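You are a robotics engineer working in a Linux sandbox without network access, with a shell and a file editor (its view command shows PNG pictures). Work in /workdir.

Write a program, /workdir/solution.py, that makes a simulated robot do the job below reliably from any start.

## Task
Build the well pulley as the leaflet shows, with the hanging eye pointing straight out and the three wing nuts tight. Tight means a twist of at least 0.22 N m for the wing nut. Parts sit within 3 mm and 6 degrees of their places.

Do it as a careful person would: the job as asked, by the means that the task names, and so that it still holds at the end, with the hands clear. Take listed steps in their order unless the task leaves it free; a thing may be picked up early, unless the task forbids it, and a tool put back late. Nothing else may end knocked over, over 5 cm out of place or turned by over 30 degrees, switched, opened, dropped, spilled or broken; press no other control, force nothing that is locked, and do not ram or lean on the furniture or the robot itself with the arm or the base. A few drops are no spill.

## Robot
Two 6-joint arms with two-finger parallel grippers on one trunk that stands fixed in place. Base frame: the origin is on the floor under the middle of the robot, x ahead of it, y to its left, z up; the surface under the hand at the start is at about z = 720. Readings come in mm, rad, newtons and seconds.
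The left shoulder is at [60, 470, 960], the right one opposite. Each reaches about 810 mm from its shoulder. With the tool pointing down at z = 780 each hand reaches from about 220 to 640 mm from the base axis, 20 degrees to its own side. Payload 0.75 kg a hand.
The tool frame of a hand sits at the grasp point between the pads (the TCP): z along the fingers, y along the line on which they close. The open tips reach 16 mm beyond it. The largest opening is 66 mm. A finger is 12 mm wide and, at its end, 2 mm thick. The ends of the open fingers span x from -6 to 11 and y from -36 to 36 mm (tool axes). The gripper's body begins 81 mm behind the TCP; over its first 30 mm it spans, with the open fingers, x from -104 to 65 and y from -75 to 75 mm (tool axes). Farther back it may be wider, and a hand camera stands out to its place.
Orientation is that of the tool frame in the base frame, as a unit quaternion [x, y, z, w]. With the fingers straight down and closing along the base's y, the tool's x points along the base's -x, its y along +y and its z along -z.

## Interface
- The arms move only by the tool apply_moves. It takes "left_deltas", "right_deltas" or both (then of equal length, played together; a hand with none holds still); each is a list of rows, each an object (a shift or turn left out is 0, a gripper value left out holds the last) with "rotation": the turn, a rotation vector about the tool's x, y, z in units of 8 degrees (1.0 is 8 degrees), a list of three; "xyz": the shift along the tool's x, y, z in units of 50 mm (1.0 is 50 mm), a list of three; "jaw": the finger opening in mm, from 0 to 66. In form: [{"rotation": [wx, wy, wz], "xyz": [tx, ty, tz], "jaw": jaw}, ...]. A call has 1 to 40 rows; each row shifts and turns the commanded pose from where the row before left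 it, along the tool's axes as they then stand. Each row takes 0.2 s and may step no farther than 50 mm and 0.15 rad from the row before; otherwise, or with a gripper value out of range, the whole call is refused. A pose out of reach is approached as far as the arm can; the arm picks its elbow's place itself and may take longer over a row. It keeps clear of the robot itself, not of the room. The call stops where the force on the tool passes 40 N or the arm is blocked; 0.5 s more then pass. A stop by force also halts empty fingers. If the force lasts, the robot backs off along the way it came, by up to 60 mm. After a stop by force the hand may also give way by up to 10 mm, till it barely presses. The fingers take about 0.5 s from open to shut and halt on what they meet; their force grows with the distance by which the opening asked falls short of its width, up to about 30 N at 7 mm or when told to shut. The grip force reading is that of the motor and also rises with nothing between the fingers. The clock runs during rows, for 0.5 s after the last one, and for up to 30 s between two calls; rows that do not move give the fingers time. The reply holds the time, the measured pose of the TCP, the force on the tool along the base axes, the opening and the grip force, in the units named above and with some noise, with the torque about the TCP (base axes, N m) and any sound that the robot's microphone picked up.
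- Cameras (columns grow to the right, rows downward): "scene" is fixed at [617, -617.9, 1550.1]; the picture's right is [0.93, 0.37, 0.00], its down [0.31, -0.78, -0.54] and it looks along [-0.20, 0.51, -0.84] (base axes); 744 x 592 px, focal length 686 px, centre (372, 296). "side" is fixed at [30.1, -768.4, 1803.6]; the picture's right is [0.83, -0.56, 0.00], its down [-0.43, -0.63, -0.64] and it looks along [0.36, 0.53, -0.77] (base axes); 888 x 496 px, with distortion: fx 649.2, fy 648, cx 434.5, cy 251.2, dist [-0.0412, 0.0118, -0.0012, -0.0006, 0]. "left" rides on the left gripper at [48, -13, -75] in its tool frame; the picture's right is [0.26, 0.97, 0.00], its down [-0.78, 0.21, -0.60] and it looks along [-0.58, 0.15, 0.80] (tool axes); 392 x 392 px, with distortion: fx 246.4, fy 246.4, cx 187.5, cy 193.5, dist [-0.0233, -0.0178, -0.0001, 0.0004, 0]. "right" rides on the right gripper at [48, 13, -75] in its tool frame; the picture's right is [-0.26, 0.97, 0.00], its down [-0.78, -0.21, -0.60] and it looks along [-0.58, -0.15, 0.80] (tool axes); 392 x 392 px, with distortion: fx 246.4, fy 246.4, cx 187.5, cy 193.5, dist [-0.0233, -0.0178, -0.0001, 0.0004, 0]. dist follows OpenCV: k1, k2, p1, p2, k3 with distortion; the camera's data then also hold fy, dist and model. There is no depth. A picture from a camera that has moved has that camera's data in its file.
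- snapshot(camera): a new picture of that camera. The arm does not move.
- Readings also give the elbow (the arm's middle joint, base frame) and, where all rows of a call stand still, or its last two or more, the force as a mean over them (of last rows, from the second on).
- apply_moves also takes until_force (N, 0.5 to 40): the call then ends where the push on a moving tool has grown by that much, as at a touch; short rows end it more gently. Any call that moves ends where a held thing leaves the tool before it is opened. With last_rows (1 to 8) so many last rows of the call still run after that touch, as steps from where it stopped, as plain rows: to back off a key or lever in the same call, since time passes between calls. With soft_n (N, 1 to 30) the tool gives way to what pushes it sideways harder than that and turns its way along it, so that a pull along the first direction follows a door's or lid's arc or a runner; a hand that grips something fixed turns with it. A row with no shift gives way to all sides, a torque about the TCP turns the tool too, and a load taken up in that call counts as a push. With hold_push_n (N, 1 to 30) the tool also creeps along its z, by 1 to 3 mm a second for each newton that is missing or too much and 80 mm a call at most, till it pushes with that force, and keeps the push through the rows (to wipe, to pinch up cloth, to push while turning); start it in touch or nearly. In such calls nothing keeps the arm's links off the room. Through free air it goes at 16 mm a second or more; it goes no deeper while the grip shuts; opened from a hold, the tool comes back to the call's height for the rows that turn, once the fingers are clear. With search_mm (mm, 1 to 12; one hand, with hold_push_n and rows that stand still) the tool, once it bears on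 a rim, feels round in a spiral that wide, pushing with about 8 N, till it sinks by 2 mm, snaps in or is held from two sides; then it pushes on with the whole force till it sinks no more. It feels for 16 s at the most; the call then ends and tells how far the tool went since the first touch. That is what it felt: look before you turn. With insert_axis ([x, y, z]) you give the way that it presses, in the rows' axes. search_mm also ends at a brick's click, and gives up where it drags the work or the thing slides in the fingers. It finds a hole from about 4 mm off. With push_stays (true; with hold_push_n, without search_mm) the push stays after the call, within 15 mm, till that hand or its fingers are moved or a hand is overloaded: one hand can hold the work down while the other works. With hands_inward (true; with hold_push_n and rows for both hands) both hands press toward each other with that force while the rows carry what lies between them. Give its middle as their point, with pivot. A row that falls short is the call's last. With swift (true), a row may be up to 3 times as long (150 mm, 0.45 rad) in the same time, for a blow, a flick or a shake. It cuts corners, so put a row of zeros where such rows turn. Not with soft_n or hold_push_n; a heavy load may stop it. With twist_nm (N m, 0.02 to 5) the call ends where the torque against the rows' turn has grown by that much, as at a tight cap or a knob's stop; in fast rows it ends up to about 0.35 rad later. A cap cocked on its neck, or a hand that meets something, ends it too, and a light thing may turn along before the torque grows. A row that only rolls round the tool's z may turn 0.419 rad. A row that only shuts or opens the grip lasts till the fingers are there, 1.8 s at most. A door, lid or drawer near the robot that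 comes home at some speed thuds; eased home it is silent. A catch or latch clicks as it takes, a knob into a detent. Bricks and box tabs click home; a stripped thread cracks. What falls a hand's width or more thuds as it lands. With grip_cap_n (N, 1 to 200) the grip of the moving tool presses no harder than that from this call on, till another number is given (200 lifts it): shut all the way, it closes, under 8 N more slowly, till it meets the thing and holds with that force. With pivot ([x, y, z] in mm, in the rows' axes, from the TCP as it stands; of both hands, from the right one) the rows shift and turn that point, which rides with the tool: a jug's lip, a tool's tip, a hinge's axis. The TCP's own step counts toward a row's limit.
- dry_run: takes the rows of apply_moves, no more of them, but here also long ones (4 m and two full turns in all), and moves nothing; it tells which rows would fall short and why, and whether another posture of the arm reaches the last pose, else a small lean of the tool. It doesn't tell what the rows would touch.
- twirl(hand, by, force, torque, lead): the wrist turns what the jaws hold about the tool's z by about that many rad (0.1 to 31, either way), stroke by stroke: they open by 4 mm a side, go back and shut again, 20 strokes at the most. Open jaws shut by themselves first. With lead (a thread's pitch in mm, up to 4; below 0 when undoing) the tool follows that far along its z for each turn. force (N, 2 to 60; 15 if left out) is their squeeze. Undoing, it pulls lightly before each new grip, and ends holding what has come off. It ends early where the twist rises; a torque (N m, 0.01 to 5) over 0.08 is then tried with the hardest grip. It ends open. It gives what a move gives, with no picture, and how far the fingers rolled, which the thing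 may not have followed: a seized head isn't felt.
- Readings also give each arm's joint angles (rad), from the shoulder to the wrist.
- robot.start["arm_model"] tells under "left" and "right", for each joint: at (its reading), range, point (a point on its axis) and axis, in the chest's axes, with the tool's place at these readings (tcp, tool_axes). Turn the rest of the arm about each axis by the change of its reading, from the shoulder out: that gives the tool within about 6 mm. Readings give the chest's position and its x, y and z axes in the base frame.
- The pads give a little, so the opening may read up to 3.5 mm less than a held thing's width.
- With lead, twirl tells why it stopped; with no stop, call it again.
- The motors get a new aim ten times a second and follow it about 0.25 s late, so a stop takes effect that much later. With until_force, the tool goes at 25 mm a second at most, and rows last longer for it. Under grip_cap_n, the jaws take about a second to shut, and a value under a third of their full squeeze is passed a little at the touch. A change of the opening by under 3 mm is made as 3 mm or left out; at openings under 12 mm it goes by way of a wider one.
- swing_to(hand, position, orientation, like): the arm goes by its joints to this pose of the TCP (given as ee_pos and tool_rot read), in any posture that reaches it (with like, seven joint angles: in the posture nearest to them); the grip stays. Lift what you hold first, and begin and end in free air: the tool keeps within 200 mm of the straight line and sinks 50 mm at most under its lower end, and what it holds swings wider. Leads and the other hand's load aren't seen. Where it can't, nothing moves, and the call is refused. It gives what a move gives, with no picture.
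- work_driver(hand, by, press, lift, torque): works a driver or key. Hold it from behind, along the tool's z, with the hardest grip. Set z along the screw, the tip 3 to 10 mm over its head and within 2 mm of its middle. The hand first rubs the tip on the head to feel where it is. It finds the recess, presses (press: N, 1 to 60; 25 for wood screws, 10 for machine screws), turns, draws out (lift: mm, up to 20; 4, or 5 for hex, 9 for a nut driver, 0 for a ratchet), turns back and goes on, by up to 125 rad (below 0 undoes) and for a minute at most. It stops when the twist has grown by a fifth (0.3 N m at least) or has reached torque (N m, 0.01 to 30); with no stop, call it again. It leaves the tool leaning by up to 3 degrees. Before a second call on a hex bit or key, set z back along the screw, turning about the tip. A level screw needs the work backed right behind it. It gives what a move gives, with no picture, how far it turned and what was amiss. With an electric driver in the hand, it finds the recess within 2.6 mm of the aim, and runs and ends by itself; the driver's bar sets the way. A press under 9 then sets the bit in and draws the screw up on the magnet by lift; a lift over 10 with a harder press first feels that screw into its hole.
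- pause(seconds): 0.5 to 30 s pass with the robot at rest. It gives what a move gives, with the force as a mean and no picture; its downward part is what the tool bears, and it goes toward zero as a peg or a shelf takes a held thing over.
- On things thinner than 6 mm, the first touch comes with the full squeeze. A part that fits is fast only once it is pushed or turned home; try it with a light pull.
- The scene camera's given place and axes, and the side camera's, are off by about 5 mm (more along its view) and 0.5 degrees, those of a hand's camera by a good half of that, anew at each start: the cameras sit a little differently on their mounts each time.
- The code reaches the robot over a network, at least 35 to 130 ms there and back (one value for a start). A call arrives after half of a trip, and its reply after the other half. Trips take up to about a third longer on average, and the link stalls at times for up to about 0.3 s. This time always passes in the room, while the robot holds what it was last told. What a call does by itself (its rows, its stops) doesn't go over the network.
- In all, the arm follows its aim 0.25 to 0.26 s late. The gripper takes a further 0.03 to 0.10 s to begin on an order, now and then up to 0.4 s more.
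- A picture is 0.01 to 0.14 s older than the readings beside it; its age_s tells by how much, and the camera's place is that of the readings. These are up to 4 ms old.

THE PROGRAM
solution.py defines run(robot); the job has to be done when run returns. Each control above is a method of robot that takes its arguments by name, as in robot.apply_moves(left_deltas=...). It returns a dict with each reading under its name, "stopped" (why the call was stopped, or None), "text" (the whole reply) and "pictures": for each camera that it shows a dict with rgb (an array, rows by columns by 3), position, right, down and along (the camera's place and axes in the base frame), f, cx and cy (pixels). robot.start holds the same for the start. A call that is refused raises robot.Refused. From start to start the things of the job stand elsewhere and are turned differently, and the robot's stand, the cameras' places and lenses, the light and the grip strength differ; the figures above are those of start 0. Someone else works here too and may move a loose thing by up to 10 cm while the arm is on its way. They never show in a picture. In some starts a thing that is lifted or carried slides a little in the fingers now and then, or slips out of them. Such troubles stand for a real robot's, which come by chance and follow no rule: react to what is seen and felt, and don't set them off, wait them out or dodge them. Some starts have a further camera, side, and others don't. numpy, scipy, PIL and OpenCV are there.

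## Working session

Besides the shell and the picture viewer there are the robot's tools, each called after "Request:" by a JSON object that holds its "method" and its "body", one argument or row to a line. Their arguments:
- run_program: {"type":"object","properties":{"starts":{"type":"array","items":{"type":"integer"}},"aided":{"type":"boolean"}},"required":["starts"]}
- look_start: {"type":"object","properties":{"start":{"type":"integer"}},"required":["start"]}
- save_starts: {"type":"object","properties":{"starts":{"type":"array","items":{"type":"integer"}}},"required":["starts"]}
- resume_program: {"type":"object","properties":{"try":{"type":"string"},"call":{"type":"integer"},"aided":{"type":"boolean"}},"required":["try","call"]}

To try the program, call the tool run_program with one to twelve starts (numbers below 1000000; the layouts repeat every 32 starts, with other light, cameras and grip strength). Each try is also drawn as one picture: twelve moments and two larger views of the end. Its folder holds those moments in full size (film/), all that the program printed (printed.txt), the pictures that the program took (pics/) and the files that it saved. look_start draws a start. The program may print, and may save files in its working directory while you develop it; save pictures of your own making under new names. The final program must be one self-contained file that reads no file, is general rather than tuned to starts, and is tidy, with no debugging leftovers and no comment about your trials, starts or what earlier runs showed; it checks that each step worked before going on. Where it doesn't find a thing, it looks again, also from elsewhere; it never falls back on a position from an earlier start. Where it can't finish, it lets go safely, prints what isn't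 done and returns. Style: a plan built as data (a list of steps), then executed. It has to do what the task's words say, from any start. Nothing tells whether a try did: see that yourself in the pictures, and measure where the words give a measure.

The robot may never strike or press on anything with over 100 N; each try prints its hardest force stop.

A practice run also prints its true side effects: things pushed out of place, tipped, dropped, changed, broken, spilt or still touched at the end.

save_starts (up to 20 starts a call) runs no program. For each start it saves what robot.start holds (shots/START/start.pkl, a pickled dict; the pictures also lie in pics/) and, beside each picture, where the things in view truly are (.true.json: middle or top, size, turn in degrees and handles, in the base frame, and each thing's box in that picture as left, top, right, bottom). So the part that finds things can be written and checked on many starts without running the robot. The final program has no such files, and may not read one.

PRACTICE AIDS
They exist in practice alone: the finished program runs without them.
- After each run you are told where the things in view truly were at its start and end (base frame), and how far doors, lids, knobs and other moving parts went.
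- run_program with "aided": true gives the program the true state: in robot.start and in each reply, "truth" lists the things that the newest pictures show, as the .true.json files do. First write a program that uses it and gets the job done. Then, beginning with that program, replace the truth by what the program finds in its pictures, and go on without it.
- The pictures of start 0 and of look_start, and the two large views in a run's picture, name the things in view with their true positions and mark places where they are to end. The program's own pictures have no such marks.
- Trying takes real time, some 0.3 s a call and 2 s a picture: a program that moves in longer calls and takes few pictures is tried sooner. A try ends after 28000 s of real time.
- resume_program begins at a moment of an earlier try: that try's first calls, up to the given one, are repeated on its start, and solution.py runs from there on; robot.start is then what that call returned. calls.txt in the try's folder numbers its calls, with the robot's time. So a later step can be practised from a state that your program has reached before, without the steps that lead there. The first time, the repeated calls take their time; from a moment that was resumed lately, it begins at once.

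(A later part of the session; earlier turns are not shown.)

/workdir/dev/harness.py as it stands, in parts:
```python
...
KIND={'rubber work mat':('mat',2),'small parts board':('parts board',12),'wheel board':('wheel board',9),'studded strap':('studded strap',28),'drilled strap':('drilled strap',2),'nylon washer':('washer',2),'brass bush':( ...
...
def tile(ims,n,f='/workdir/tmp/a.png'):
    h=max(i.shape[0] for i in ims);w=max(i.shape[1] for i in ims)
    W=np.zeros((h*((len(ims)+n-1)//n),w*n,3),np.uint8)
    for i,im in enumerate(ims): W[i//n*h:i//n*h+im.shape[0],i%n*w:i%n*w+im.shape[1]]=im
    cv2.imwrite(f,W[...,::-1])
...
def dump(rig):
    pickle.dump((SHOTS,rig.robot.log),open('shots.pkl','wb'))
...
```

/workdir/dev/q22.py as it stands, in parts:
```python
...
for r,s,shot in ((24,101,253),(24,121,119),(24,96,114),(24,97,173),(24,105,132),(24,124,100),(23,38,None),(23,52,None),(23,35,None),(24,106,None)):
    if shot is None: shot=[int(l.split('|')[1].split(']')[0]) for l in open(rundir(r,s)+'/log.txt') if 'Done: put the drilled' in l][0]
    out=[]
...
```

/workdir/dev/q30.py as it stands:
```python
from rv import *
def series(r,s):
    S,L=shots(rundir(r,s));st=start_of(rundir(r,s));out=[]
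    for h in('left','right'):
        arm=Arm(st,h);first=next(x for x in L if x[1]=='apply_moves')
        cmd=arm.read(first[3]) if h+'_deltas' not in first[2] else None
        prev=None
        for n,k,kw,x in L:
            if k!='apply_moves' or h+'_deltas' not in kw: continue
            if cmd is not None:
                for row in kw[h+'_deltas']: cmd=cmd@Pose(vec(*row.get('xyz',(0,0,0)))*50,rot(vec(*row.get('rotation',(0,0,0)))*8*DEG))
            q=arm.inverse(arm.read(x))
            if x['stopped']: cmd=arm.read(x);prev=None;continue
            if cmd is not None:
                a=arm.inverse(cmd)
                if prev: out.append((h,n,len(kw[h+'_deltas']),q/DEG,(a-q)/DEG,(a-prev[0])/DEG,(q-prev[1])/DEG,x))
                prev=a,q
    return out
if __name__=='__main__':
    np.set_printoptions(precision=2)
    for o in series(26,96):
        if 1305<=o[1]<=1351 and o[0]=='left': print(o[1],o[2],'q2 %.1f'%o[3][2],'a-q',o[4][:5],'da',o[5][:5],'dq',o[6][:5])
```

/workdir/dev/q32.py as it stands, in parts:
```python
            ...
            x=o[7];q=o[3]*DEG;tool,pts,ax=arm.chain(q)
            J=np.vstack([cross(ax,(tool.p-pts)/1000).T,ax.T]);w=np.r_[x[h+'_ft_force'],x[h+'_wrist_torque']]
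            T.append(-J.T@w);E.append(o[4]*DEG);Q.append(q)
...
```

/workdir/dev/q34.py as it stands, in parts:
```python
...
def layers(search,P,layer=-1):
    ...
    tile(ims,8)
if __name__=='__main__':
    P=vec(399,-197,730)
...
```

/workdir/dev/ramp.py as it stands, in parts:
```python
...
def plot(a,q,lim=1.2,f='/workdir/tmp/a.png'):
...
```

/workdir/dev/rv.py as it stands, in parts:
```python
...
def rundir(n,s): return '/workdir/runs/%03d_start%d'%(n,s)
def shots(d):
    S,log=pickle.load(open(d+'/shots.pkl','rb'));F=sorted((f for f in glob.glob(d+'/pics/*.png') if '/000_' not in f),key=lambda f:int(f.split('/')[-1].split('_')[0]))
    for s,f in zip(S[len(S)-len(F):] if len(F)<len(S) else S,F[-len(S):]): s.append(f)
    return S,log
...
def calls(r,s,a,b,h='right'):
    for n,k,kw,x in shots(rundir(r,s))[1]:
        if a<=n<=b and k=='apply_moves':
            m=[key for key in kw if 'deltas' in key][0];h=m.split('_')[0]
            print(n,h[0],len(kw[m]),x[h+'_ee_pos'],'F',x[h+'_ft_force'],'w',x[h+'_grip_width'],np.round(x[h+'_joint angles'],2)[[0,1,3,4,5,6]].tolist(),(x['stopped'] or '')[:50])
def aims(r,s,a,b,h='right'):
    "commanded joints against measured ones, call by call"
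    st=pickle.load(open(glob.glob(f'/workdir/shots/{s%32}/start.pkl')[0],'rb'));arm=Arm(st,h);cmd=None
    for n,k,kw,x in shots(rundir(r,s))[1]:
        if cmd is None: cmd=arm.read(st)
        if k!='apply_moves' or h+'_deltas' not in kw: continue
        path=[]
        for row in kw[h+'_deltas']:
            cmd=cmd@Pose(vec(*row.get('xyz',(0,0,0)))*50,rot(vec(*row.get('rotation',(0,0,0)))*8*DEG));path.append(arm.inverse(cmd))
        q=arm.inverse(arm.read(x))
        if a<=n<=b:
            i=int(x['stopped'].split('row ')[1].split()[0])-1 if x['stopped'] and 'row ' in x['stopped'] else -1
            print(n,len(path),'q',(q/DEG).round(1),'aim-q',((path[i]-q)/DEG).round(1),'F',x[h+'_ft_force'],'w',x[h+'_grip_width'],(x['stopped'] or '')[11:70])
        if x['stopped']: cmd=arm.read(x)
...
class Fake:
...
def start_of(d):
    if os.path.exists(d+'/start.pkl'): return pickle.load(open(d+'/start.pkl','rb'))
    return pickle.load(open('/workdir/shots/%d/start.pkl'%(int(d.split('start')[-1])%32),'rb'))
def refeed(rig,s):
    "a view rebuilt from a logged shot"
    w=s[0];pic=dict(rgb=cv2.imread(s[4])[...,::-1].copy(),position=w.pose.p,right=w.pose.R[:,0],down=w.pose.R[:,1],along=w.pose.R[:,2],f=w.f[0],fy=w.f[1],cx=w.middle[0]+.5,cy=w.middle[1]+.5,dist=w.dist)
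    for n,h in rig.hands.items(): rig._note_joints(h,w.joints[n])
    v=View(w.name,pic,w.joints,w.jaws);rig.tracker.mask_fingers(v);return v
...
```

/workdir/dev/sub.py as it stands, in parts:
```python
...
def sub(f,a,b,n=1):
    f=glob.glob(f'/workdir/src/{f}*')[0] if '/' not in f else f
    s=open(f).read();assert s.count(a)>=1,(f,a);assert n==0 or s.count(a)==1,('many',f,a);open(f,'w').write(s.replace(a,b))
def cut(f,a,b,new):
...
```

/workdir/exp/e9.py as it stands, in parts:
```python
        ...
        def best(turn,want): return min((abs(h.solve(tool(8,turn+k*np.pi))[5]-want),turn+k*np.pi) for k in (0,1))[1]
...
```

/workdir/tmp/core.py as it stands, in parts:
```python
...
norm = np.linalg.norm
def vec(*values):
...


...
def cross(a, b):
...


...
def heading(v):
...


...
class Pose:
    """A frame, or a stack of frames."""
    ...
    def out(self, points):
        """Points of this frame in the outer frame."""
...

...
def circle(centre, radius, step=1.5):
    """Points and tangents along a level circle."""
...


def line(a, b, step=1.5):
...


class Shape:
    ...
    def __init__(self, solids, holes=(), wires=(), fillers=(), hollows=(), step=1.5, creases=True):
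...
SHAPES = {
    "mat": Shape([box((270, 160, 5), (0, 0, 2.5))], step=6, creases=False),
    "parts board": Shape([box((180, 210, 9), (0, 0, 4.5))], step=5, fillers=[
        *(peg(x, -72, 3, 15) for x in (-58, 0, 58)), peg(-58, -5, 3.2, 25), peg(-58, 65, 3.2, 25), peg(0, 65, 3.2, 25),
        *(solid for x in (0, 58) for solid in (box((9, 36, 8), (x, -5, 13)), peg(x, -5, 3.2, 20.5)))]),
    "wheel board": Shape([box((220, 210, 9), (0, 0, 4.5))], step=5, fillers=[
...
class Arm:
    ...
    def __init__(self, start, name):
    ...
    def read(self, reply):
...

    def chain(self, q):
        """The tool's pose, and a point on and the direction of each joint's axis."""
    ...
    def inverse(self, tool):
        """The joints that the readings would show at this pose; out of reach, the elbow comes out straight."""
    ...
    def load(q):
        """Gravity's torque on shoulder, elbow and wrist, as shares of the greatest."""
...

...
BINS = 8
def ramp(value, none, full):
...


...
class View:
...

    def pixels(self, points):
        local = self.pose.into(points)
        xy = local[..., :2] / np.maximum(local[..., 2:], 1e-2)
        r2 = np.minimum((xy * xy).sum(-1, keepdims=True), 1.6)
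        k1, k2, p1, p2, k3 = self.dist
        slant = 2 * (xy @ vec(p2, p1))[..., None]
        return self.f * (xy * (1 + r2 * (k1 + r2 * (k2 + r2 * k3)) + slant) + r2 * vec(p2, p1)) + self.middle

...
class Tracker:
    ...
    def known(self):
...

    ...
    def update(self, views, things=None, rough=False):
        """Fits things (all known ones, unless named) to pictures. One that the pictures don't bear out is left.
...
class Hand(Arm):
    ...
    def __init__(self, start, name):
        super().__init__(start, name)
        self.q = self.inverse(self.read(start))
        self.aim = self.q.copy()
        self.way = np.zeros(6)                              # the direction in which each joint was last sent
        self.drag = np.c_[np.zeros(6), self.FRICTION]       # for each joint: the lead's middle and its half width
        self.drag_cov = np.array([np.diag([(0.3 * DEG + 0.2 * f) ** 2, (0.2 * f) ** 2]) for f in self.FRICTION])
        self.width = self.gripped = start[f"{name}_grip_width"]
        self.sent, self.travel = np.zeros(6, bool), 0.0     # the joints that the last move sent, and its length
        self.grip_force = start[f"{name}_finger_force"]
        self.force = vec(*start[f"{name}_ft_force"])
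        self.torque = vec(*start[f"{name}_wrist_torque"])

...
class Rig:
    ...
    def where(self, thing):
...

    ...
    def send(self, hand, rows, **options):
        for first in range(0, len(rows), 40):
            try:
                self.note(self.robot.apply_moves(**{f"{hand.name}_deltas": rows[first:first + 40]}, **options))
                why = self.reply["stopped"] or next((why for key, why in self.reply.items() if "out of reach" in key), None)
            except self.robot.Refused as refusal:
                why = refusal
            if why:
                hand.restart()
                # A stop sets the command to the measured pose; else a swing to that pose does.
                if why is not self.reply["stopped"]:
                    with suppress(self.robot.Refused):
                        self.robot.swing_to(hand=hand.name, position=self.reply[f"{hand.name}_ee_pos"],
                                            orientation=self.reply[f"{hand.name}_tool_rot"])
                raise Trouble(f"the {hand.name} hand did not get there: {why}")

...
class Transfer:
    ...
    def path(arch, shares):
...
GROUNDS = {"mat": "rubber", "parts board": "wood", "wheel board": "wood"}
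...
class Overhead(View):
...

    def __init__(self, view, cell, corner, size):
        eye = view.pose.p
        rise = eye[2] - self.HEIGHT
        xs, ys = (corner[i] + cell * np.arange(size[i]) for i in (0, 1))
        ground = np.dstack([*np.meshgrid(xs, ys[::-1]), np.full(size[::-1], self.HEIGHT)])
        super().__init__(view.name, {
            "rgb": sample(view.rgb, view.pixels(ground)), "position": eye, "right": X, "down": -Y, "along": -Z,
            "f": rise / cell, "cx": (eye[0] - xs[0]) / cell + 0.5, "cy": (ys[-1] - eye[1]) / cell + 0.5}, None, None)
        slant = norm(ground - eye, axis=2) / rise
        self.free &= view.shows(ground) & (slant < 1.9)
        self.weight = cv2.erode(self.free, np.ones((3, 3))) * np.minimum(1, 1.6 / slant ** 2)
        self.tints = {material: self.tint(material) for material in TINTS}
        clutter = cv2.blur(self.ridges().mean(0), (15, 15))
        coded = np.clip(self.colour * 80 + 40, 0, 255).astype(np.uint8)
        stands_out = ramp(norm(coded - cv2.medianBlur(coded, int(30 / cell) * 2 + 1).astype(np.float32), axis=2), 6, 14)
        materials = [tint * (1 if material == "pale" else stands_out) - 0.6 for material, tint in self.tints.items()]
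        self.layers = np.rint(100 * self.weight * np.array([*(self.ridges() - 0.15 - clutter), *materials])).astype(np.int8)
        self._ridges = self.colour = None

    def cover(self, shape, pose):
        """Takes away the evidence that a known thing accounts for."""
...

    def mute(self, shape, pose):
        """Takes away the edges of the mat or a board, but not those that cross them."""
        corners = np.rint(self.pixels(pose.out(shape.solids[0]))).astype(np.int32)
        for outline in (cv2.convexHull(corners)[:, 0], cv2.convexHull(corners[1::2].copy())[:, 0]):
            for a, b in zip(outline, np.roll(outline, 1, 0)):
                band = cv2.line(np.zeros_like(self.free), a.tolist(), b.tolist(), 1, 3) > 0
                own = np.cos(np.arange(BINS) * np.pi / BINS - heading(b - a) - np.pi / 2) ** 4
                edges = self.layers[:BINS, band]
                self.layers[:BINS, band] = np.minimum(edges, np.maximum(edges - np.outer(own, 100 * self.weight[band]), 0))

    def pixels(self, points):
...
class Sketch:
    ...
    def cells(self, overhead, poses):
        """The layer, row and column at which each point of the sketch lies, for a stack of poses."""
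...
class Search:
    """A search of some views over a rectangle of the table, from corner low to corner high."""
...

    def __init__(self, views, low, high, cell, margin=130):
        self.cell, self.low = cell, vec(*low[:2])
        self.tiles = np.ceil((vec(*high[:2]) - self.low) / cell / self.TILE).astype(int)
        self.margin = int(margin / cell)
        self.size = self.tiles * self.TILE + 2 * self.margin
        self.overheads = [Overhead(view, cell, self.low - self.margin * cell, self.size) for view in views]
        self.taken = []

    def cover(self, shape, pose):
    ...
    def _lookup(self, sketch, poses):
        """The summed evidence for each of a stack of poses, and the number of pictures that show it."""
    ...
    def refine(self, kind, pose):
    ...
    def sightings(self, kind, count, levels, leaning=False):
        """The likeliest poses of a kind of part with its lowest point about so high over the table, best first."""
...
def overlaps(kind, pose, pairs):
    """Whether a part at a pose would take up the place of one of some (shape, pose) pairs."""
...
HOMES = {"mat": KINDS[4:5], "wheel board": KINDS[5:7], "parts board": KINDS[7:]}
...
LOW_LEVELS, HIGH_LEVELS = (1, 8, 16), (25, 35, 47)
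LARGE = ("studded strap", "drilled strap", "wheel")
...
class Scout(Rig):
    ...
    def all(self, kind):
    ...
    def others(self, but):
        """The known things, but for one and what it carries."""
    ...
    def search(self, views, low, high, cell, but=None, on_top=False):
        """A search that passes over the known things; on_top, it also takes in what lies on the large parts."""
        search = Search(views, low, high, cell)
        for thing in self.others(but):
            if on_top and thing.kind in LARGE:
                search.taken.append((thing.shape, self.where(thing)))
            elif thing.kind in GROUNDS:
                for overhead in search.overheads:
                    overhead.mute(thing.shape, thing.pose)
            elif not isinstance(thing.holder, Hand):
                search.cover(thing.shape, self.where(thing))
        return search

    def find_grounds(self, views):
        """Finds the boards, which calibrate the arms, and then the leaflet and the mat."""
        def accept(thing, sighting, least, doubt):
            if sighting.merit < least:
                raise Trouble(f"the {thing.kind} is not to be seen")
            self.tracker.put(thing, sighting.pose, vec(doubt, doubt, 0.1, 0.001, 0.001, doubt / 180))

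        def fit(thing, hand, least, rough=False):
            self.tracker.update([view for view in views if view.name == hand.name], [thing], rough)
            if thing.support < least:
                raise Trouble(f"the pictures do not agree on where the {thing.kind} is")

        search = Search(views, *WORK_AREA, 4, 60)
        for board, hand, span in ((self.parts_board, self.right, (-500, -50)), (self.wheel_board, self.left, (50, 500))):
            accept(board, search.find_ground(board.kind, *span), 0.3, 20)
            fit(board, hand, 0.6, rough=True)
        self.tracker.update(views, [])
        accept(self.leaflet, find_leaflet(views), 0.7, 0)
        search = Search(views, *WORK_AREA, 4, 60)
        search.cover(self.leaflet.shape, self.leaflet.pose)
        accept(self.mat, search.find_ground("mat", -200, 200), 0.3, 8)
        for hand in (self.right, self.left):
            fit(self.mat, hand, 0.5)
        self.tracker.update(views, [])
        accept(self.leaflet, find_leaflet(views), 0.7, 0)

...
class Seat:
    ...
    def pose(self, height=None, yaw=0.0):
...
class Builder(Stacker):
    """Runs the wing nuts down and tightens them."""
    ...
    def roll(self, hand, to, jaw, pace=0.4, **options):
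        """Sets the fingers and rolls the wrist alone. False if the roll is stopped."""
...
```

```bash
cd /workdir/dev; cat q32.py; cat > q35.py <<'E'
from rv import *
def table(r,s,h):
    st=start_of(rundir(r,s));arm=Arm(st,h);cmd=arm.read(st);rows=[]
    for n,k,kw,x in shots(rundir(r,s))[1]:
        if k=='swing_to' and kw['hand']==h: cmd=arm.read(x)
        if k!='apply_moves' or h+'_deltas' not in kw: continue
        for row in kw[h+'_deltas']: cmd=cmd@Pose(vec(*row.get('xyz',(0,0,0)))*50,rot(vec(*row.get('rotation',(0,0,0)))*8*DEG))
        q=arm.inverse(arm.read(x))
        if x['stopped']: cmd=arm.read(x);continue
        tool,pts,axes=arm.chain(q);J=np.vstack([cross(axes,tool.p-pts).T/1000,axes.T])
        tau=-J.T@np.r_[x[h+'_ft_force'],x[h+'_wrist_torque']]
        rows.append(np.r_[n,x[h+'_grip_width'],x[h+'_finger_force'],q,arm.inverse(cmd)-q,tau,x[h+'_ft_force']])
    return np.array(rows)
if __name__=='__main__':
    import matplotlib;matplotlib.use('Agg');import matplotlib.pyplot as plt
    fig,ax=plt.subplots(3,6,figsize=(18,10))
    for a,(r,s,h) in zip(ax,((26,96,'left'),(26,96,'right'),(26,121,'left'))):
        T=table(r,s,h);w=(T[:,1]>12)&(T[:,1]<22)&(T[:,2]>8)&(T[:,0]>850)
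        for j in range(6):
            a[j].plot(T[~w,9+j]/DEG,T[~w,15+j],'.',ms=2);a[j].plot(T[w,9+j]/DEG,T[w,15+j],'r.',ms=3);a[j].grid()
    plt.tight_layout();plt.savefig('../tmp/a.png',dpi=80)
E
python3 q35.py
```

```text
from q30 import *
np.set_printoptions(precision=2)
for r,s in ((26,96),(26,121),(26,142),(26,151),(26,106),(26,140)):
    O=series(r,s);st=start_of(rundir(r,s))
    for h in('left','right'):
        arm=Arm(st,h);E=[];T=[];Q=[]
        for o in O:
            if o[0]!=h: continue
            x=o[7];q=o[3]*DEG;tool,pts,ax=arm.chain(q)
            J=np.vstack([cross(ax,(tool.p-pts)/1000).T,ax.T]);w=np.r_[x[h+'_ft_force'],x[h+'_wrist_torque']]
            T.append(-J.T@w);E.append(o[4]*DEG);Q.append(q)
        if len(E)<50: continue
        E,T,Q=map(np.array,(E,T,Q));dE,dT=np.diff(E,axis=0),np.diff(T,axis=0);ok=(np.abs(np.diff(Q,axis=0)[:,:5]).max(1)<.05)&(Q[1:,2]>.6)
        if ok.sum()<30: continue
        dE,dT=dE[ok],dT[ok]
        print(s,h,ok.sum(),'K',(dE*dT).sum(0)/(dE*dE).sum(0),'K(inv)',(dT*dT).sum(0)/(dE*dT).sum(0),'sdT',dT.std(0))Traceback (most recent call last):
  File "/workdir/dev/q35.py", line 15, in <module>
    import matplotlib;matplotlib.use('Agg');import matplotlib.pyplot as plt
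    ^^^^^^^^^^^^^^^^^
ModuleNotFoundError: No module named 'matplotlib'
```

```bash
cd /workdir/dev; cat >> rv.py <<'E'
def scatter(series,w=260,h=260,title=''):
    "series: (x,y,colour)"
    im=np.full((h,w,3),255,np.uint8);xs=np.concatenate([s[0] for s in series]);ys=np.concatenate([s[1] for s in series])
    x0,x1=np.percentile(xs,(.5,99.5));y0,y1=np.percentile(ys,(.5,99.5))
    f=lambda x,y:(int(10+(x-x0)/(x1-x0+1e-9)*(w-20)),int(h-20-(y-y0)/(y1-y0+1e-9)*(h-40)))
    cv2.line(im,f(x0,0),f(x1,0),(200,200,200));cv2.line(im,f(0,y0),f(0,y1),(200,200,200))
    for X_,Y_,c in series:
        for x,y in zip(X_,Y_): cv2.circle(im,f(x,y),1,c,-1)
    cv2.putText(im,'%s y %.2f..%.2f'%(title,y0,y1),(3,12),0,.4,(0,0,0));cv2.putText(im,'x %.2f..%.2f'%(x0,x1),(3,h-4),0,.4,(0,0,0));cv2.rectangle(im,(0,0),(w-1,h-1),(0,0,0))
    return im
E
python3 - <<'E'
import re
s=open('q35.py').read();s=s[:s.index("    import matplotlib")]+'''    ims=[]
    for r,s,h in ((26,96,'left'),(26,96,'right'),(26,121,'left'),(26,142,'right')):
        T=table(r,s,h);w=(T[:,1]>12)&(T[:,1]<22)&(T[:,2]>8)&(T[:,0]>850)
        for j in range(6): ims.append(scatter([(T[~w,9+j]/DEG,T[~w,15+j],(0,0,255)),(T[w,9+j]/DEG,T[w,15+j],(255,0,0))],title='j%d'%j))
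    tile(ims,6)
'''
open('q35.py','w').write(s)
E
python3 q35.py
```

```text
(no output)
```

View /workdir/tmp/a.png

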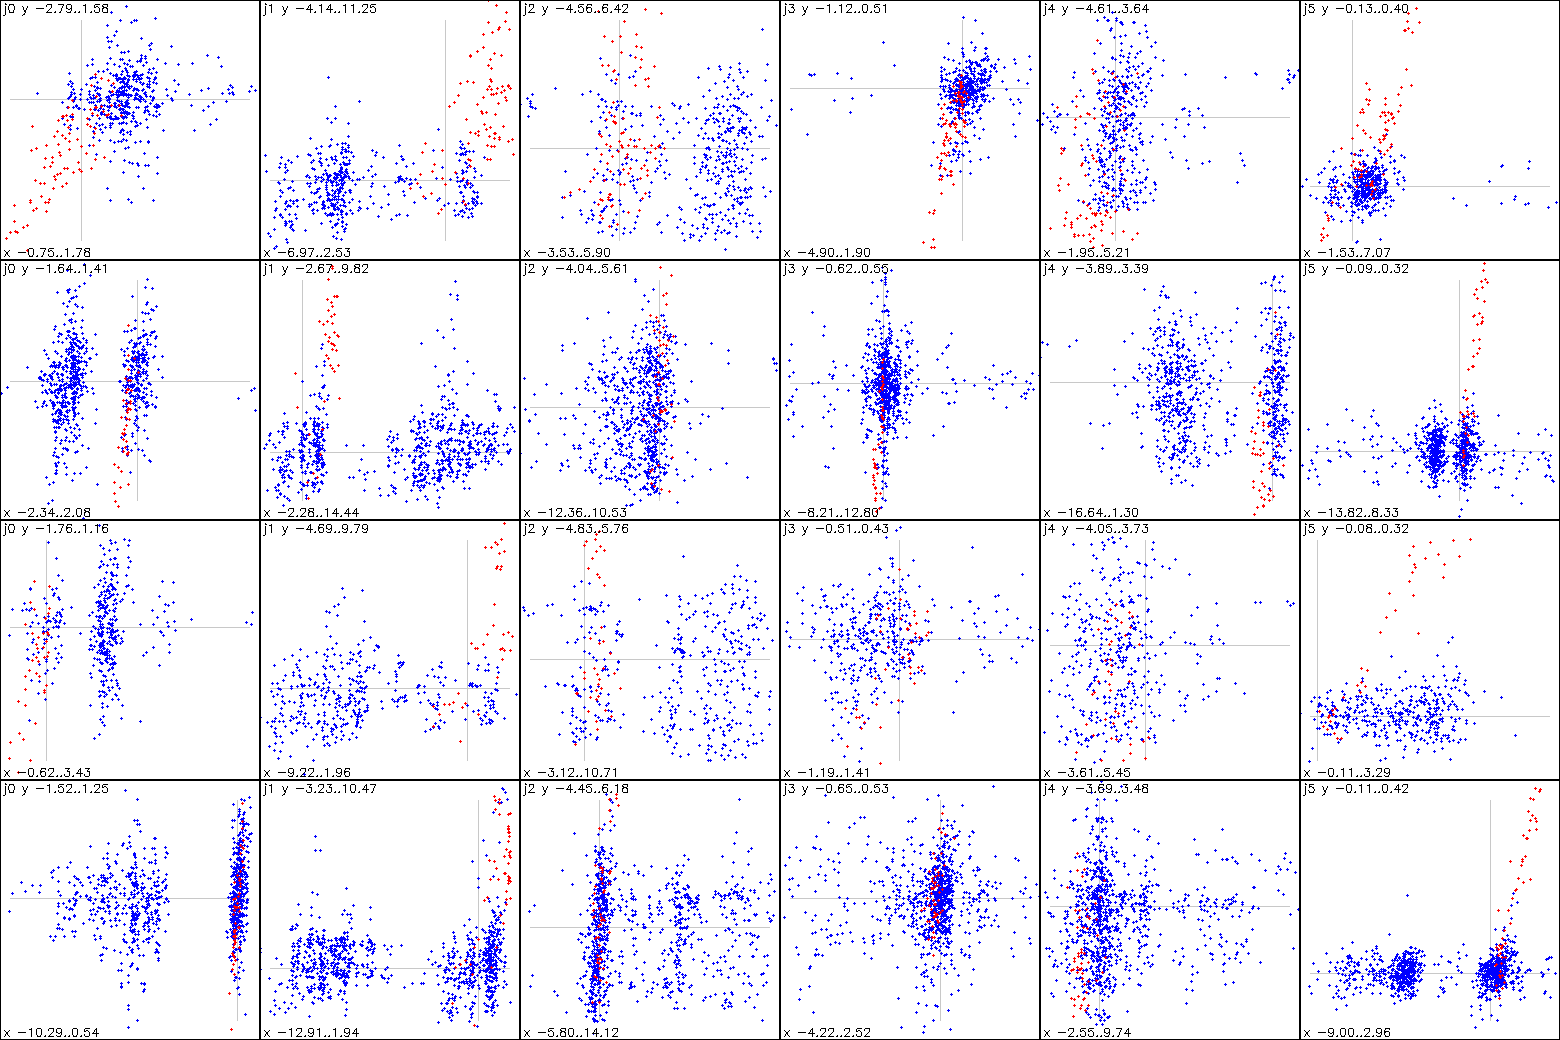

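```bash
cd /workdir/dev; cat > q36.py <<'E'
from q35 import *
np.set_printoptions(precision=2)
def table2(r,s,h):
    st=start_of(rundir(r,s));arm=Arm(st,h);cmd=arm.read(st);rows=[];fresh=False
    for n,k,kw,x in shots(rundir(r,s))[1]:
        if k!='apply_moves' or h+'_deltas' not in kw: continue
        for row in kw[h+'_deltas']: cmd=cmd@Pose(vec(*row.get('xyz',(0,0,0)))*50,rot(vec(*row.get('rotation',(0,0,0)))*8*DEG))
        q=arm.inverse(arm.read(x))
        if x['stopped']: cmd=arm.read(x);fresh=True;continue
        tool,pts,axes=arm.chain(q);J=np.vstack([cross(axes,tool.p-pts).T/1000,axes.T])
        if fresh and not kw[h+'_deltas'][-1] and q[2]>.6: rows.append((n,arm.inverse(cmd)-q,J,np.r_[x[h+'_ft_force'],x[h+'_wrist_torque']],12<x[h+'_grip_width']<22 and x[h+'_finger_force']>8))
    return rows
for r,s in ((26,96),(26,121),(26,142),(26,151),(26,106),(26,140),(26,103)):
  for h in('left','right'):
    R=table2(r,s,h)
    if len(R)<100: continue
    # W = sum_j K_j * Jinv^T[:,j] * (e_j) + offsets: differences of neighbours
    A=np.array([-np.linalg.inv(J).T*e for n,e,J,W,w in R]);W=np.array([x[3] for x in R]);n=np.array([x[0] for x in R]);w=np.array([x[4] for x in R])
    ok=(np.diff(n)==1)
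    for name,sel in (('all',ok),('wrench',ok&w[1:]&w[:-1])):
        if sel.sum()<20: continue
        dA,dW=np.diff(A,axis=0)[sel],np.diff(W,axis=0)[sel];wt=vec(1,1,1,20,20,20)
        K=np.linalg.lstsq((dA*wt[:,None]).reshape(-1,6),(dW*wt).ravel(),rcond=None)[0]
        print(s,h,name,sel.sum(),'K',K.round(),'sd',dW.std(0),'res',(dW-dA@K).std(0))
E
python3 q36.py
```

```text
96 right all 122 K [21.  7. -0. -1.  3. -1.] sd [6.   5.19 2.72 0.16 0.16 0.08] res [5.88 5.01 2.6  0.16 0.17 0.08]
121 right all 530 K [16. -0. 11.  2. -4.  0.] sd [8.97 4.24 2.81 0.1  0.18 0.06] res [8.65 4.1  2.83 0.1  0.19 0.07]
142 right all 225 K [11.  5. 13. -2.  4.  1.] sd [6.12 5.84 3.23 0.16 0.17 0.07] res [5.82 5.57 3.12 0.16 0.16 0.08]
142 right wrench 40 K [ 57.  12. -22. -12.  20.   2.] sd [4.67 3.8  2.7  0.16 0.18 0.05] res [4.67 3.8  2.59 0.15 0.16 0.05]
151 right all 578 K [14. 11. 11. -1. -4.  0.] sd [7.22 5.72 2.42 0.15 0.17 0.07] res [6.72 5.33 2.2  0.16 0.2  0.08]
151 right wrench 44 K [-33.  12.  -3. -10.   7.   6.] sd [5.48 4.32 2.13 0.17 0.18 0.06] res [5.46 4.3  2.08 0.17 0.18 0.05]
106 right all 209 K [12.  1. 13. -0. -4. -1.] sd [4.92 4.98 2.76 0.15 0.16 0.07] res [4.72 4.81 2.74 0.15 0.16 0.07]
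106 right wrench 49 K [127.  10. -78. -38.  24.  -1.] sd [3.47 3.47 2.72 0.21 0.24 0.05] res [3.34 3.37 2.66 0.2  0.22 0.06]
140 left all 106 K [ 4. -1.  5.  3.  2.  1.] sd [4.29 3.72 2.13 0.15 0.19 0.04] res [4.28 3.7  2.13 0.16 0.19 0.04]
140 left wrench 62 K [ 70.  -4.  -8. -17.   1.   3.] sd [3.78 3.23 2.13 0.16 0.2  0.05] res [3.77 3.21 2.13 0.16 0.2  0.04]
140 right all 118 K [39.  4.  2. -1.  9.  1.] sd [6.4  5.93 3.28 0.17 0.16 0.08] res [6.27 5.78 3.17 0.16 0.17 0.08]
103 right all 155 K [0. 2. 7. 7. 2. 1.] sd [6.36 3.13 2.86 0.09 0.15 0.08] res [6.17 3.04 2.82 0.09 0.15 0.09]
103 right wrench 27 K [ 56. -14.  13. -21.   1.   1.] sd [2.89 2.59 1.58 0.09 0.1  0.03] res [2.86 2.57 1.59 0.08 0.1  0.04]
```

```bash
cd /workdir/dev; sed -i 's/^for r,s in ((26,96).*/if __name__=="__main__":\n for r,s in ():/; ' q36.py; python3 - <<'E'
s=open('/workdir/dev/q36.py').read();open('/workdir/dev/q36.py','w').write(s[:s.index('if __name__')])
E
cat > q37.py <<'E'
from q36 import *
allE=[];allT=[];ims=[]
for r,s in ((26,96),(26,121),(26,142),(26,151),(26,106),(26,140),(26,103)):
  for h in('left','right'):
    R=[x for x in table2(r,s,h) if x[4]]
    if not R: continue
    n=np.array([x[0] for x in R]);E=np.array([x[1] for x in R]);T=np.array([-x[2].T@x[3] for x in R])
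    for seq in np.split(np.arange(len(n)),np.flatnonzero(np.diff(n)>1)+1):
        if len(seq)<10: continue
        e,t=E[seq]-E[seq[0]],T[seq]
        allE.append(e);allT.append(t)
E,T=np.vstack(allE),np.vstack(allT)
Ec,Tc=np.vstack([e-e.mean(0) for e in allE]),np.vstack([e-e.mean(0) for e in allT])
print((Ec*Tc).sum(0)/(Ec*Ec).sum(0),(Tc*Tc).sum(0)/(Ec*Tc).sum(0))
rg=np.random.default_rng(0);cols=[tuple(int(c) for c in rg.integers(0,220,3)) for e in allE]
tile([scatter([(e[:,j]/DEG,t[:,j],c) for e,t,c in zip(allE,allT,cols)],420,420,'j%d'%j) for j in range(6)],3)
E
python3 q37.py
```

```text
[152.56 130.39 135.47  46.56  69.25  11.11] [ 192.1   301.94 1326.28   94.83  299.38   12.22]
```

View /workdir/tmp/a.png

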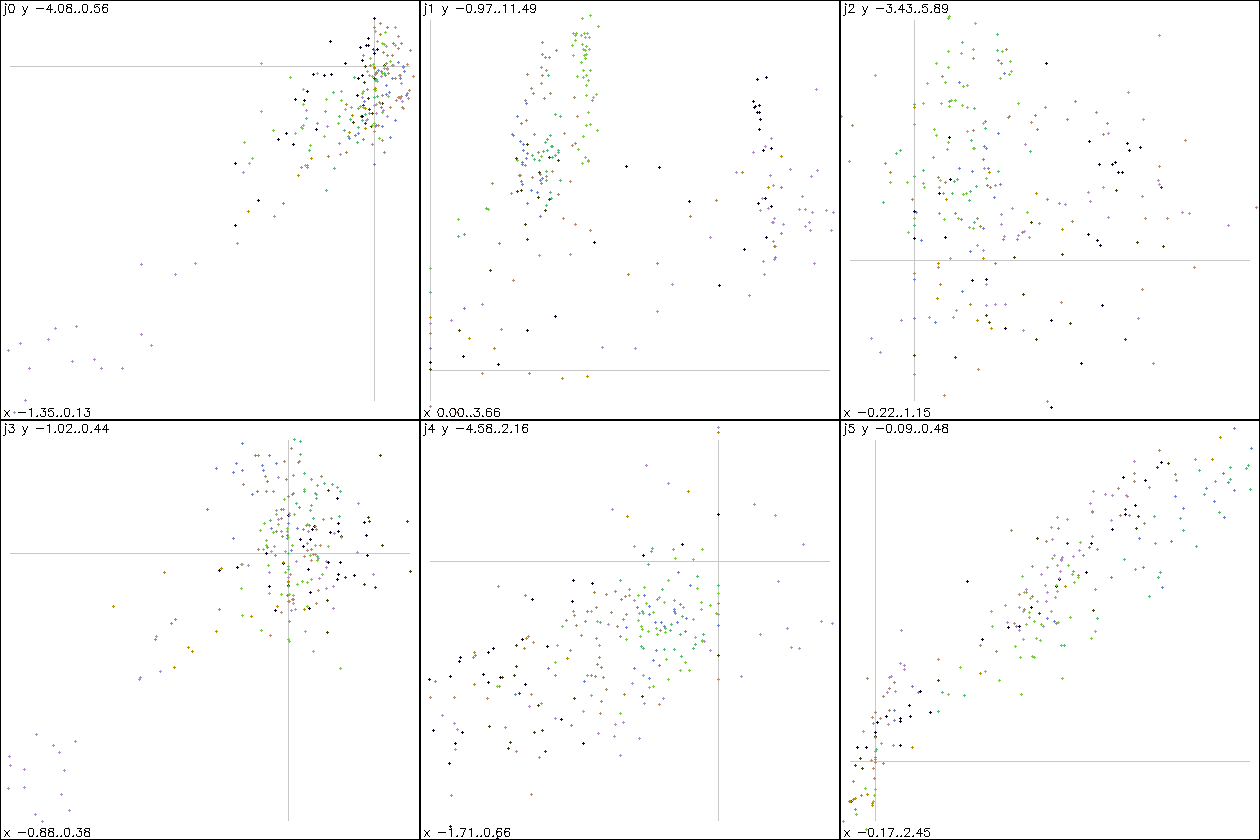

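```bash
cd /workdir/dev; cat > q38.py <<'E'
# cache calibrated surveys for a regression of the part search
from q34 import *
import sys
done=set()
for d in sorted(glob.glob('/workdir/runs/02[0-6]_start*'),reverse=True):
    r,st=int(d.split('/')[-1][:3]),int(d.split('start')[-1])
    if st in done or not os.path.exists(d+'/shots.pkl'): continue
    done.add(st)
    if len(done)%2!=int(sys.argv[1]): continue
    try:
        lines=open(d+'/log.txt').read().split('\n')
        if not lines[1].endswith('|12]  look_over'): print(st,'skip',lines[1]);continue
        S,L=shots(d);rig=Builder(Fake(start_of(d)))
        views=[refeed(rig,s) for s in S[:12]];rig.find_grounds(views)
        for s in S[12:17]:
            v=refeed(rig,s);rig.tracker.update([v],rig.others(None));views.append(v)
        rig.tracker.update(views[:12],[])
        T=[]
        for n,k,kw,x in L:
            if n<=40:
                for t in x.get('truth',[]):
                    if t['name'] in KIND and not any(u['name']==t['name'] and norm(vec(*u['centre'])-t['centre'])<6 for u in T): T.append(t)
        for v in views: v._ridges=v.colour=None
        pickle.dump((views,[t.pose for t in rig.tracker.things[:4]],T),open('/workdir/tmp/sv_%d.pkl'%st,'wb'));print(st,len(T),flush=True)
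    except Exception as e: print(st,'fail',repr(e))
E
(python3 q38.py 0 > ../tmp/o0 2>&1 & python3 q38.py 1 > ../tmp/o1 2>&1; wait); cat ../tmp/o0 ../tmp/o1 | tr '\n' ';'
```

```text
151 15;140 15;106 15;101 15;97 15;68 15;52 15;44 15;35 15;4 15;21 15;12 15;96 15;142 15;121 15;103 15;124 15;105 15;53 15;49 15;38 15;34 15;3 15;20 15;
```

```bash
cd /workdir/dev; cat > q39.py <<'E'
from rv import *
import sys,time
def load_sv(st):
    views,poses,T=pickle.load(open('/workdir/tmp/sv_%d.pkl'%st,'rb'))
    rig=Builder(Fake(pickle.load(open('/workdir/shots/%d/start.pkl'%(st%32),'rb'))))
    for t,p in zip(rig.tracker.things,poses): t.pose=p
    return rig,views,T
if __name__=='__main__':
  sts=sorted(int(f.split('_')[-1][:-4]) for f in glob.glob('/workdir/tmp/sv_*.pkl'))[int(sys.argv[1])::2]
  for st in sts:
    rig,views,T=load_sv(st);out=[]
    for home,kinds in HOMES.items():
        c=rig.all(home)[0].pose.p;search=rig.search(views if home=='parts board' else views[:12],c-165,c+165,1.5)
        for kind in dict.fromkeys(kinds):
            tr=[vec(*t['centre']) for t in T if KIND[t['name']][0]==kind];good=[];bad=[0]
            for s in search.sightings(kind,2*len(tr)+3,LOW_LEVELS):
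                p=s.pose.out(SHAPES[kind].centre);d=[norm((p-t)[:2]) for t in tr]
                if overlaps(kind,s.pose,search.taken): continue
                if d and min(d)<(9 if SHAPES[kind].radius<30 else 20):
                    good.append(s.merit);tr.pop(int(np.argmin(d)));search.cover(SHAPES[kind],s.pose)
                else: bad.append(s.merit)
            out.append('%s %2.0f/%2.0f'%(kind[:4],100*min(good+[-.09]*len(tr)),100*max(bad)))
    print('%3d'%st,' '.join(out),flush=True)
E
cat > r39.sh <<'E'
(python3 q39.py 0 > ../tmp/o0 2>&1 & python3 q39.py 1 > ../tmp/o1 2>&1; wait); cat ../tmp/o0 ../tmp/o1 | sort -n
E
cat ../tmp/src_026/p*.py > ../tmp/core.py; time bash r39.sh | tee ../tmp/old39
```

```text
  3 stud 34/13 dril 28/17 whee 37/ 0 eye 19/ 4 wash 32/11 bush 21/12 slee 29/ 9 nut 13/12
  4 stud 32/ 3 dril 27/10 whee 34/ 6 eye 23/ 6 wash 33/ 7 bush 21/ 6 slee 21/ 3 nut 19/11
 12 stud 34/ 6 dril 29/12 whee 34/ 0 eye 23/ 7 wash 36/ 7 bush 16/ 7 slee 18/ 5 nut -9/10
 20 stud 24/ 6 dril 27/17 whee 37/ 0 eye 34/10 wash 34/ 8 bush 32/10 slee 24/ 2 nut 16/ 9
 21 stud 31/ 5 dril 28/10 whee 37/ 0 eye 23/ 6 wash 34/ 7 bush 16/ 5 slee 28/ 1 nut 19/ 8
 34 stud 32/ 4 dril 29/11 whee 34/ 0 eye 17/ 1 wash 28/11 bush  5/ 3 slee 10/ 1 nut 11/ 6
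 35 stud 31/11 dril 28/15 whee 37/ 0 eye 29/ 6 wash 34/11 bush 22/12 slee 33/ 9 nut 18/13
 38 stud 33/ 6 dril 31/13 whee 35/ 0 eye 25/ 7 wash 35/ 7 bush 29/10 slee 24/ 6 nut 19/ 7
 44 stud 33/ 7 dril 29/11 whee 34/ 0 eye 24/ 9 wash 34/ 6 bush 20/ 9 slee 20/ 3 nut 15/ 5
 49 stud 37/ 5 dril 26/ 9 whee 35/ 3 eye 27/14 wash 31/11 bush 26/ 6 slee 20/ 6 nut 22/14
 52 stud 24/ 7 dril 29/ 9 whee 38/ 0 eye 29/ 6 wash 34/ 8 bush 31/ 8 slee 21/ 4 nut 13/ 5
 53 stud 35/ 6 dril 29/ 9 whee 38/ 0 eye 22/ 6 wash 31/ 6 bush 18/ 8 slee 30/ 2 nut 19/ 6
 68 stud 34/ 0 dril 28/12 whee 36/14 eye 28/ 5 wash 33/ 9 bush 25/ 8 slee 22/ 8 nut 17/11
 96 stud 35/ 5 dril 27/ 9 whee 33/ 0 eye 32/ 6 wash 31/ 7 bush 28/16 slee 35/ 4 nut 16/ 5
 97 stud 38/10 dril 29/10 whee 38/ 0 eye 25/ 4 wash 35/ 5 bush 16/ 9 slee 33/ 7 nut 12/11
101 stud 35/ 5 dril 26/10 whee 36/ 7 eye 27/ 5 wash 31/ 7 bush 36/ 8 slee 29/ 5 nut -9/11
103 stud 33/ 7 dril 31/ 7 whee 34/ 0 eye 29/ 5 wash 35/ 9 bush 33/11 slee 31/ 2 nut 15/13
105 stud 33/ 5 dril 31/13 whee 38/ 0 eye 27/ 4 wash 37/ 6 bush 31/ 5 slee 28/ 1 nut 15/ 2
106 stud 31/ 8 dril 29/14 whee 37/ 0 eye 21/ 5 wash 35/ 7 bush 23/ 4 slee 25/ 6 nut 15/ 9
121 stud 33/ 0 dril 29/10 whee 36/ 0 eye 29/ 4 wash 33/ 6 bush 23/ 8 slee 17/ 2 nut 22/ 6
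124 stud 38/ 6 dril 28/12 whee 35/ 0 eye 30/ 6 wash 32/ 7 bush 20/12 slee 29/10 nut 20/13
140 stud 34/ 8 dril 29/11 whee 34/ 0 eye 21/10 wash 35/ 6 bush 17/ 8 slee 22/ 2 nut 12/ 6
142 stud 33/ 2 dril 28/15 whee 36/ 6 eye 24/ 8 wash 35/ 6 bush 22/ 2 slee  6/ 7 nut -9/ 9
151 stud 32/ 6 dril 30/10 whee 32/14 eye 29/ 5 wash 31/ 6 bush 32/ 7 slee 21/ 2 nut 20/ 6
real	5m8.770s
user	9m57.603s
sys	0m4.736s
```

```bash
cd /workdir/dev; cat > e2.py <<'E'
from sub import *
cut('p6','    def mute(self','    def pixels(self, points):\n        offsets','''    def _mute(self, corners):
        """Takes away the edges of the mat or a board, but not those that cross them."""
        corners, ridges = np.rint(self.pixels(corners)).astype(np.int32), self.ridges()
        muted = np.zeros_like(ridges)
        for outline in (cv2.convexHull(corners)[:, 0], cv2.convexHull(corners[1::2].copy())[:, 0]):
            for a, b in zip(outline, np.roll(outline, 1, 0)):
                band = cv2.line(np.zeros_like(self.free), a.tolist(), b.tolist(), 1, 3) > 0
                muted[:, band] = np.cos(np.arange(BINS)[:, None] * np.pi / BINS - heading(b - a) - np.pi / 2) ** 4
        self._ridges = np.minimum(ridges, np.maximum(ridges - muted, 0.2))

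    def _stands_out(self, reach):
        """How much each pixel differs from the colours that prevail on all sides of it."""
        coded = np.clip(self.colour * 80 + 40, 0, 255).astype(np.uint8)
        usual = cv2.medianBlur(coded, 2 * reach + 1).astype(np.float32)
        return ramp(np.min([norm(coded - np.roll(usual, (i * reach // 3, j * reach // 3), (0, 1)), axis=2)
                            for i in (-1, 1) for j in (-1, 1)], 0), 6, 14)

''')
sub('p6','def __init__(self, view, cell, corner, size):','def __init__(self, view, cell, corner, size, grounds):')
cut('p6','        clutter = cv2.blur','        materials =','''        for corners in grounds:
            self._mute(corners)
        clutter, stands_out = cv2.blur(self.ridges().mean(0), (15, 15)), self._stands_out(int(30 / cell))
''')
sub('p6','def __init__(self, views, low, high, cell, margin=130):','def __init__(self, views, low, high, cell, margin=130, grounds=()):')
sub('p6','self.low - self.margin * cell, self.size) for','self.low - self.margin * cell, self.size, grounds) for')
cut('p7','        search = Search(views, low, high, cell)','    def find_grounds','''        grounds = [thing.pose.out(thing.shape.solids[0]) for thing in self.tracker.known() if thing.kind in GROUNDS]
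        search = Search(views, low, high, cell, grounds=grounds)
        for thing in self.others(but):
            if on_top and thing.kind in LARGE:
                search.taken.append((thing.shape, self.where(thing)))
            elif thing.kind not in GROUNDS and not isinstance(thing.holder, Hand):
                search.cover(thing.shape, self.where(thing))
        return search

''')
E
python3 e2.py; cat ../src/p*.py > ../tmp/core.py; time bash r39.sh | tee ../tmp/new39
```

```text
  3 stud 33/13 dril 28/16 whee 38/ 0 eye 18/ 5 wash 32/11 bush 22/13 slee 29/ 9 nut 10/ 9
  4 stud 32/ 0 dril 27/10 whee 34/14 eye 22/ 6 wash 32/ 7 bush 20/ 8 slee 22/ 4 nut 17/11
 12 stud 34/ 0 dril 29/12 whee 35/ 0 eye 23/ 9 wash 36/ 7 bush 17/ 7 slee 19/ 4 nut 10/ 6
 20 stud 25/11 dril 27/18 whee 38/ 0 eye 34/ 9 wash 34/ 8 bush 32/11 slee 24/ 1 nut 11/ 7
 21 stud 31/ 6 dril 29/10 whee 38/ 0 eye 21/ 7 wash 33/ 7 bush 18/ 8 slee 30/ 1 nut 16/ 7
 34 stud 32/ 4 dril 29/11 whee 33/ 0 eye 18/ 2 wash 28/13 bush  5/ 3 slee 11/ 1 nut 10/ 5
 35 stud 31/11 dril 28/16 whee 37/ 0 eye 28/ 7 wash 34/11 bush 25/12 slee 34/ 9 nut 18/ 8
 38 stud 33/ 6 dril 32/14 whee 36/ 0 eye 25/ 8 wash 35/ 7 bush 29/12 slee 24/ 4 nut 18/ 6
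 44 stud 33/ 7 dril 29/11 whee 36/ 0 eye 24/ 9 wash 35/ 4 bush 21/ 9 slee 18/ 1 nut 12/ 5
 49 stud 37/ 6 dril 26/10 whee 35/ 0 eye 28/11 wash 31/11 bush 30/ 6 slee 19/ 7 nut 22/10
 52 stud 24/ 6 dril 30/10 whee 38/ 0 eye 29/ 5 wash 34/ 8 bush 32/ 3 slee 21/ 3 nut 14/ 7
 53 stud 35/ 7 dril 29/ 9 whee 38/ 0 eye 21/ 7 wash 30/ 6 bush 19/11 slee 31/ 2 nut 18/ 5
 68 stud 34/ 0 dril 28/10 whee 35/12 eye 27/ 5 wash 32/ 9 bush 24/10 slee 22/ 8 nut 16/11
 96 stud 35/ 0 dril 27/ 9 whee 35/ 0 eye 30/ 6 wash 32/ 7 bush 30/15 slee 37/ 4 nut 15/ 6
 97 stud 38/11 dril 29/10 whee 38/ 0 eye 25/ 4 wash 35/ 8 bush 14/10 slee 32/ 5 nut -9/ 8
101 stud 35/ 4 dril 26/10 whee 37/ 6 eye 26/ 5 wash 31/ 9 bush 36/ 8 slee 30/ 6 nut -9/ 8
103 stud 33/ 8 dril 31/ 8 whee 34/ 0 eye 30/ 6 wash 34/ 9 bush 33/12 slee 31/ 3 nut 14/10
105 stud 33/ 6 dril 31/14 whee 39/ 0 eye 27/ 5 wash 37/ 4 bush 32/ 6 slee 28/ 1 nut 16/ 5
106 stud 31/ 6 dril 30/15 whee 36/ 0 eye 22/ 5 wash 35/10 bush 25/ 5 slee 27/ 4 nut 14/ 5
121 stud 33/ 3 dril 28/ 9 whee 36/ 0 eye 29/ 6 wash 33/ 6 bush 23/ 8 slee 15/ 3 nut 22/ 6
124 stud 39/ 7 dril 28/12 whee 36/ 0 eye 31/ 8 wash 33/ 5 bush 25/11 slee 31/10 nut 20/13
140 stud 34/ 8 dril 29/11 whee 35/ 0 eye 22/10 wash 35/ 6 bush 18/ 9 slee 22/ 0 nut  8/ 5
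142 stud 33/ 3 dril 28/15 whee 37/14 eye 23/ 8 wash 35/ 7 bush 25/ 2 slee  4/ 5 nut -9/ 8
151 stud 32/ 6 dril 30/10 whee 33/12 eye 28/ 6 wash 31/ 6 bush 32/ 6 slee 23/ 5 nut 17/ 5
real	5m25.881s
user	10m33.167s
sys	0m3.997s
```

```bash
cd /workdir/dev; cat > q40.py <<'E'
from q39 import *
import sys
rows=[]
for st,kind in eval(sys.argv[1]):
    rig,views,T=load_sv(st);c=rig.parts_board.pose.p;search=rig.search(views,c-165,c+165,1.5);res=[]
    for t in T:
        if KIND[t['name']][0]!=kind: continue
        P=vec(*t['centre']);best=None
        for sg in (1,-1):
            R=rot(Z*t['yaw']*DEG)@rot(X*sg*t['tilt']*DEG);s=search.refine(kind,Pose(P-R@SHAPES[kind].centre,R))
            if best is None or s.merit>best.merit: best=s
        res.append((best.merit,P,t,best))
    m,P,t,s=min(res,key=lambda x:x[0]);ev=[]
    ims=[]
    for o in search.overheads:
        l,r_,c_=SKETCHES[kind].cells(o,s.pose[None]);e=o.layers[l,r_,c_][0]
        u=o.pixels(P).astype(int);w=np.s_[u[1]-20:u[1]+20,u[0]-20:u[0]+20]
        if o.weight[r_,c_].mean()>.3:
            ev.append('%.1f:%.0f/%.0f'%(o.weight[r_,c_].mean(),e[:56].mean(),e[56:].mean()))
            a=cv2.resize(o.rgb[w],None,fx=4,fy=4,interpolation=0)
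            for y,x in zip(r_[0,:56],c_[0,:56]):
                yy,xx=(y-u[1]+20)*4+2,(x-u[0]+20)*4+2
                if 0<=yy<160 and 0<=xx<160: a[yy,xx]=(0,255,0)
            ims.append(a)
    print(st,t['centre'],t['tilt'],'merit %.3f'%m,search._lookup(SKETCHES[kind],s.pose[None]),ev)
    rows+=(ims+[np.zeros((160,160,3),np.uint8)]*9)[:9]
tile(rows,9)
E
python3 q40.py "[(97,'nut'),(101,'nut'),(142,'nut'),(140,'nut'),(3,'nut'),(142,'sleeve'),(34,'bush')]"
```

```text
97 [329.0, -451.0, 726.0] 117 merit 0.060 (array([0.3]), array([3.5])) ['0.9:6/-12', '1.0:6/-3', '1.0:17/27', '0.6:1/6']
101 [399.0, -197.0, 730.0] 163 merit 0.046 (array([0.3]), array([5.6])) ['1.0:15/2', '1.0:8/-15', '0.8:2/-27', '0.4:5/-18', '0.7:3/27', '1.0:13/-33', '0.3:3/8']
142 [530.0, -374.0, 726.0] 117 merit 0.007 (array([0.]), array([4.1])) ['1.0:13/-40', '1.0:17/-44', '0.6:10/2', '0.3:0/-13', '0.7:9/-12', '0.4:-1/-6']
140 [524.0, -285.0, 728.0] 87 merit 0.081 (array([0.8]), array([6.9])) ['1.0:17/-0', '0.9:13/12', '0.7:3/17', '1.0:13/5', '0.8:9/-5', '0.8:9/-2', '1.0:19/19', '0.5:3/-3']
3 [537.0, -236.0, 726.0] 117 merit 0.109 (array([0.7]), array([5.8])) ['0.4:6/12', '0.9:17/16', '0.8:9/-12', '0.8:15/-18', '0.9:16/-1', '0.7:9/-25', '0.7:18/20', '0.7:11/7']
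142 [537.0, -264.0, 733.0] 72 merit 0.055 (array([0.5]), array([4.9])) ['0.9:15/-15', '0.7:9/-3', '1.0:17/17', '0.8:12/-1', '1.0:13/30']
34 [635.0, -219.0, 728.0] 90 merit 0.052 (array([0.3]), array([2.7])) ['0.6:11/-1', '0.6:8/-2', '0.7:11/1', '0.5:5/-1']
```

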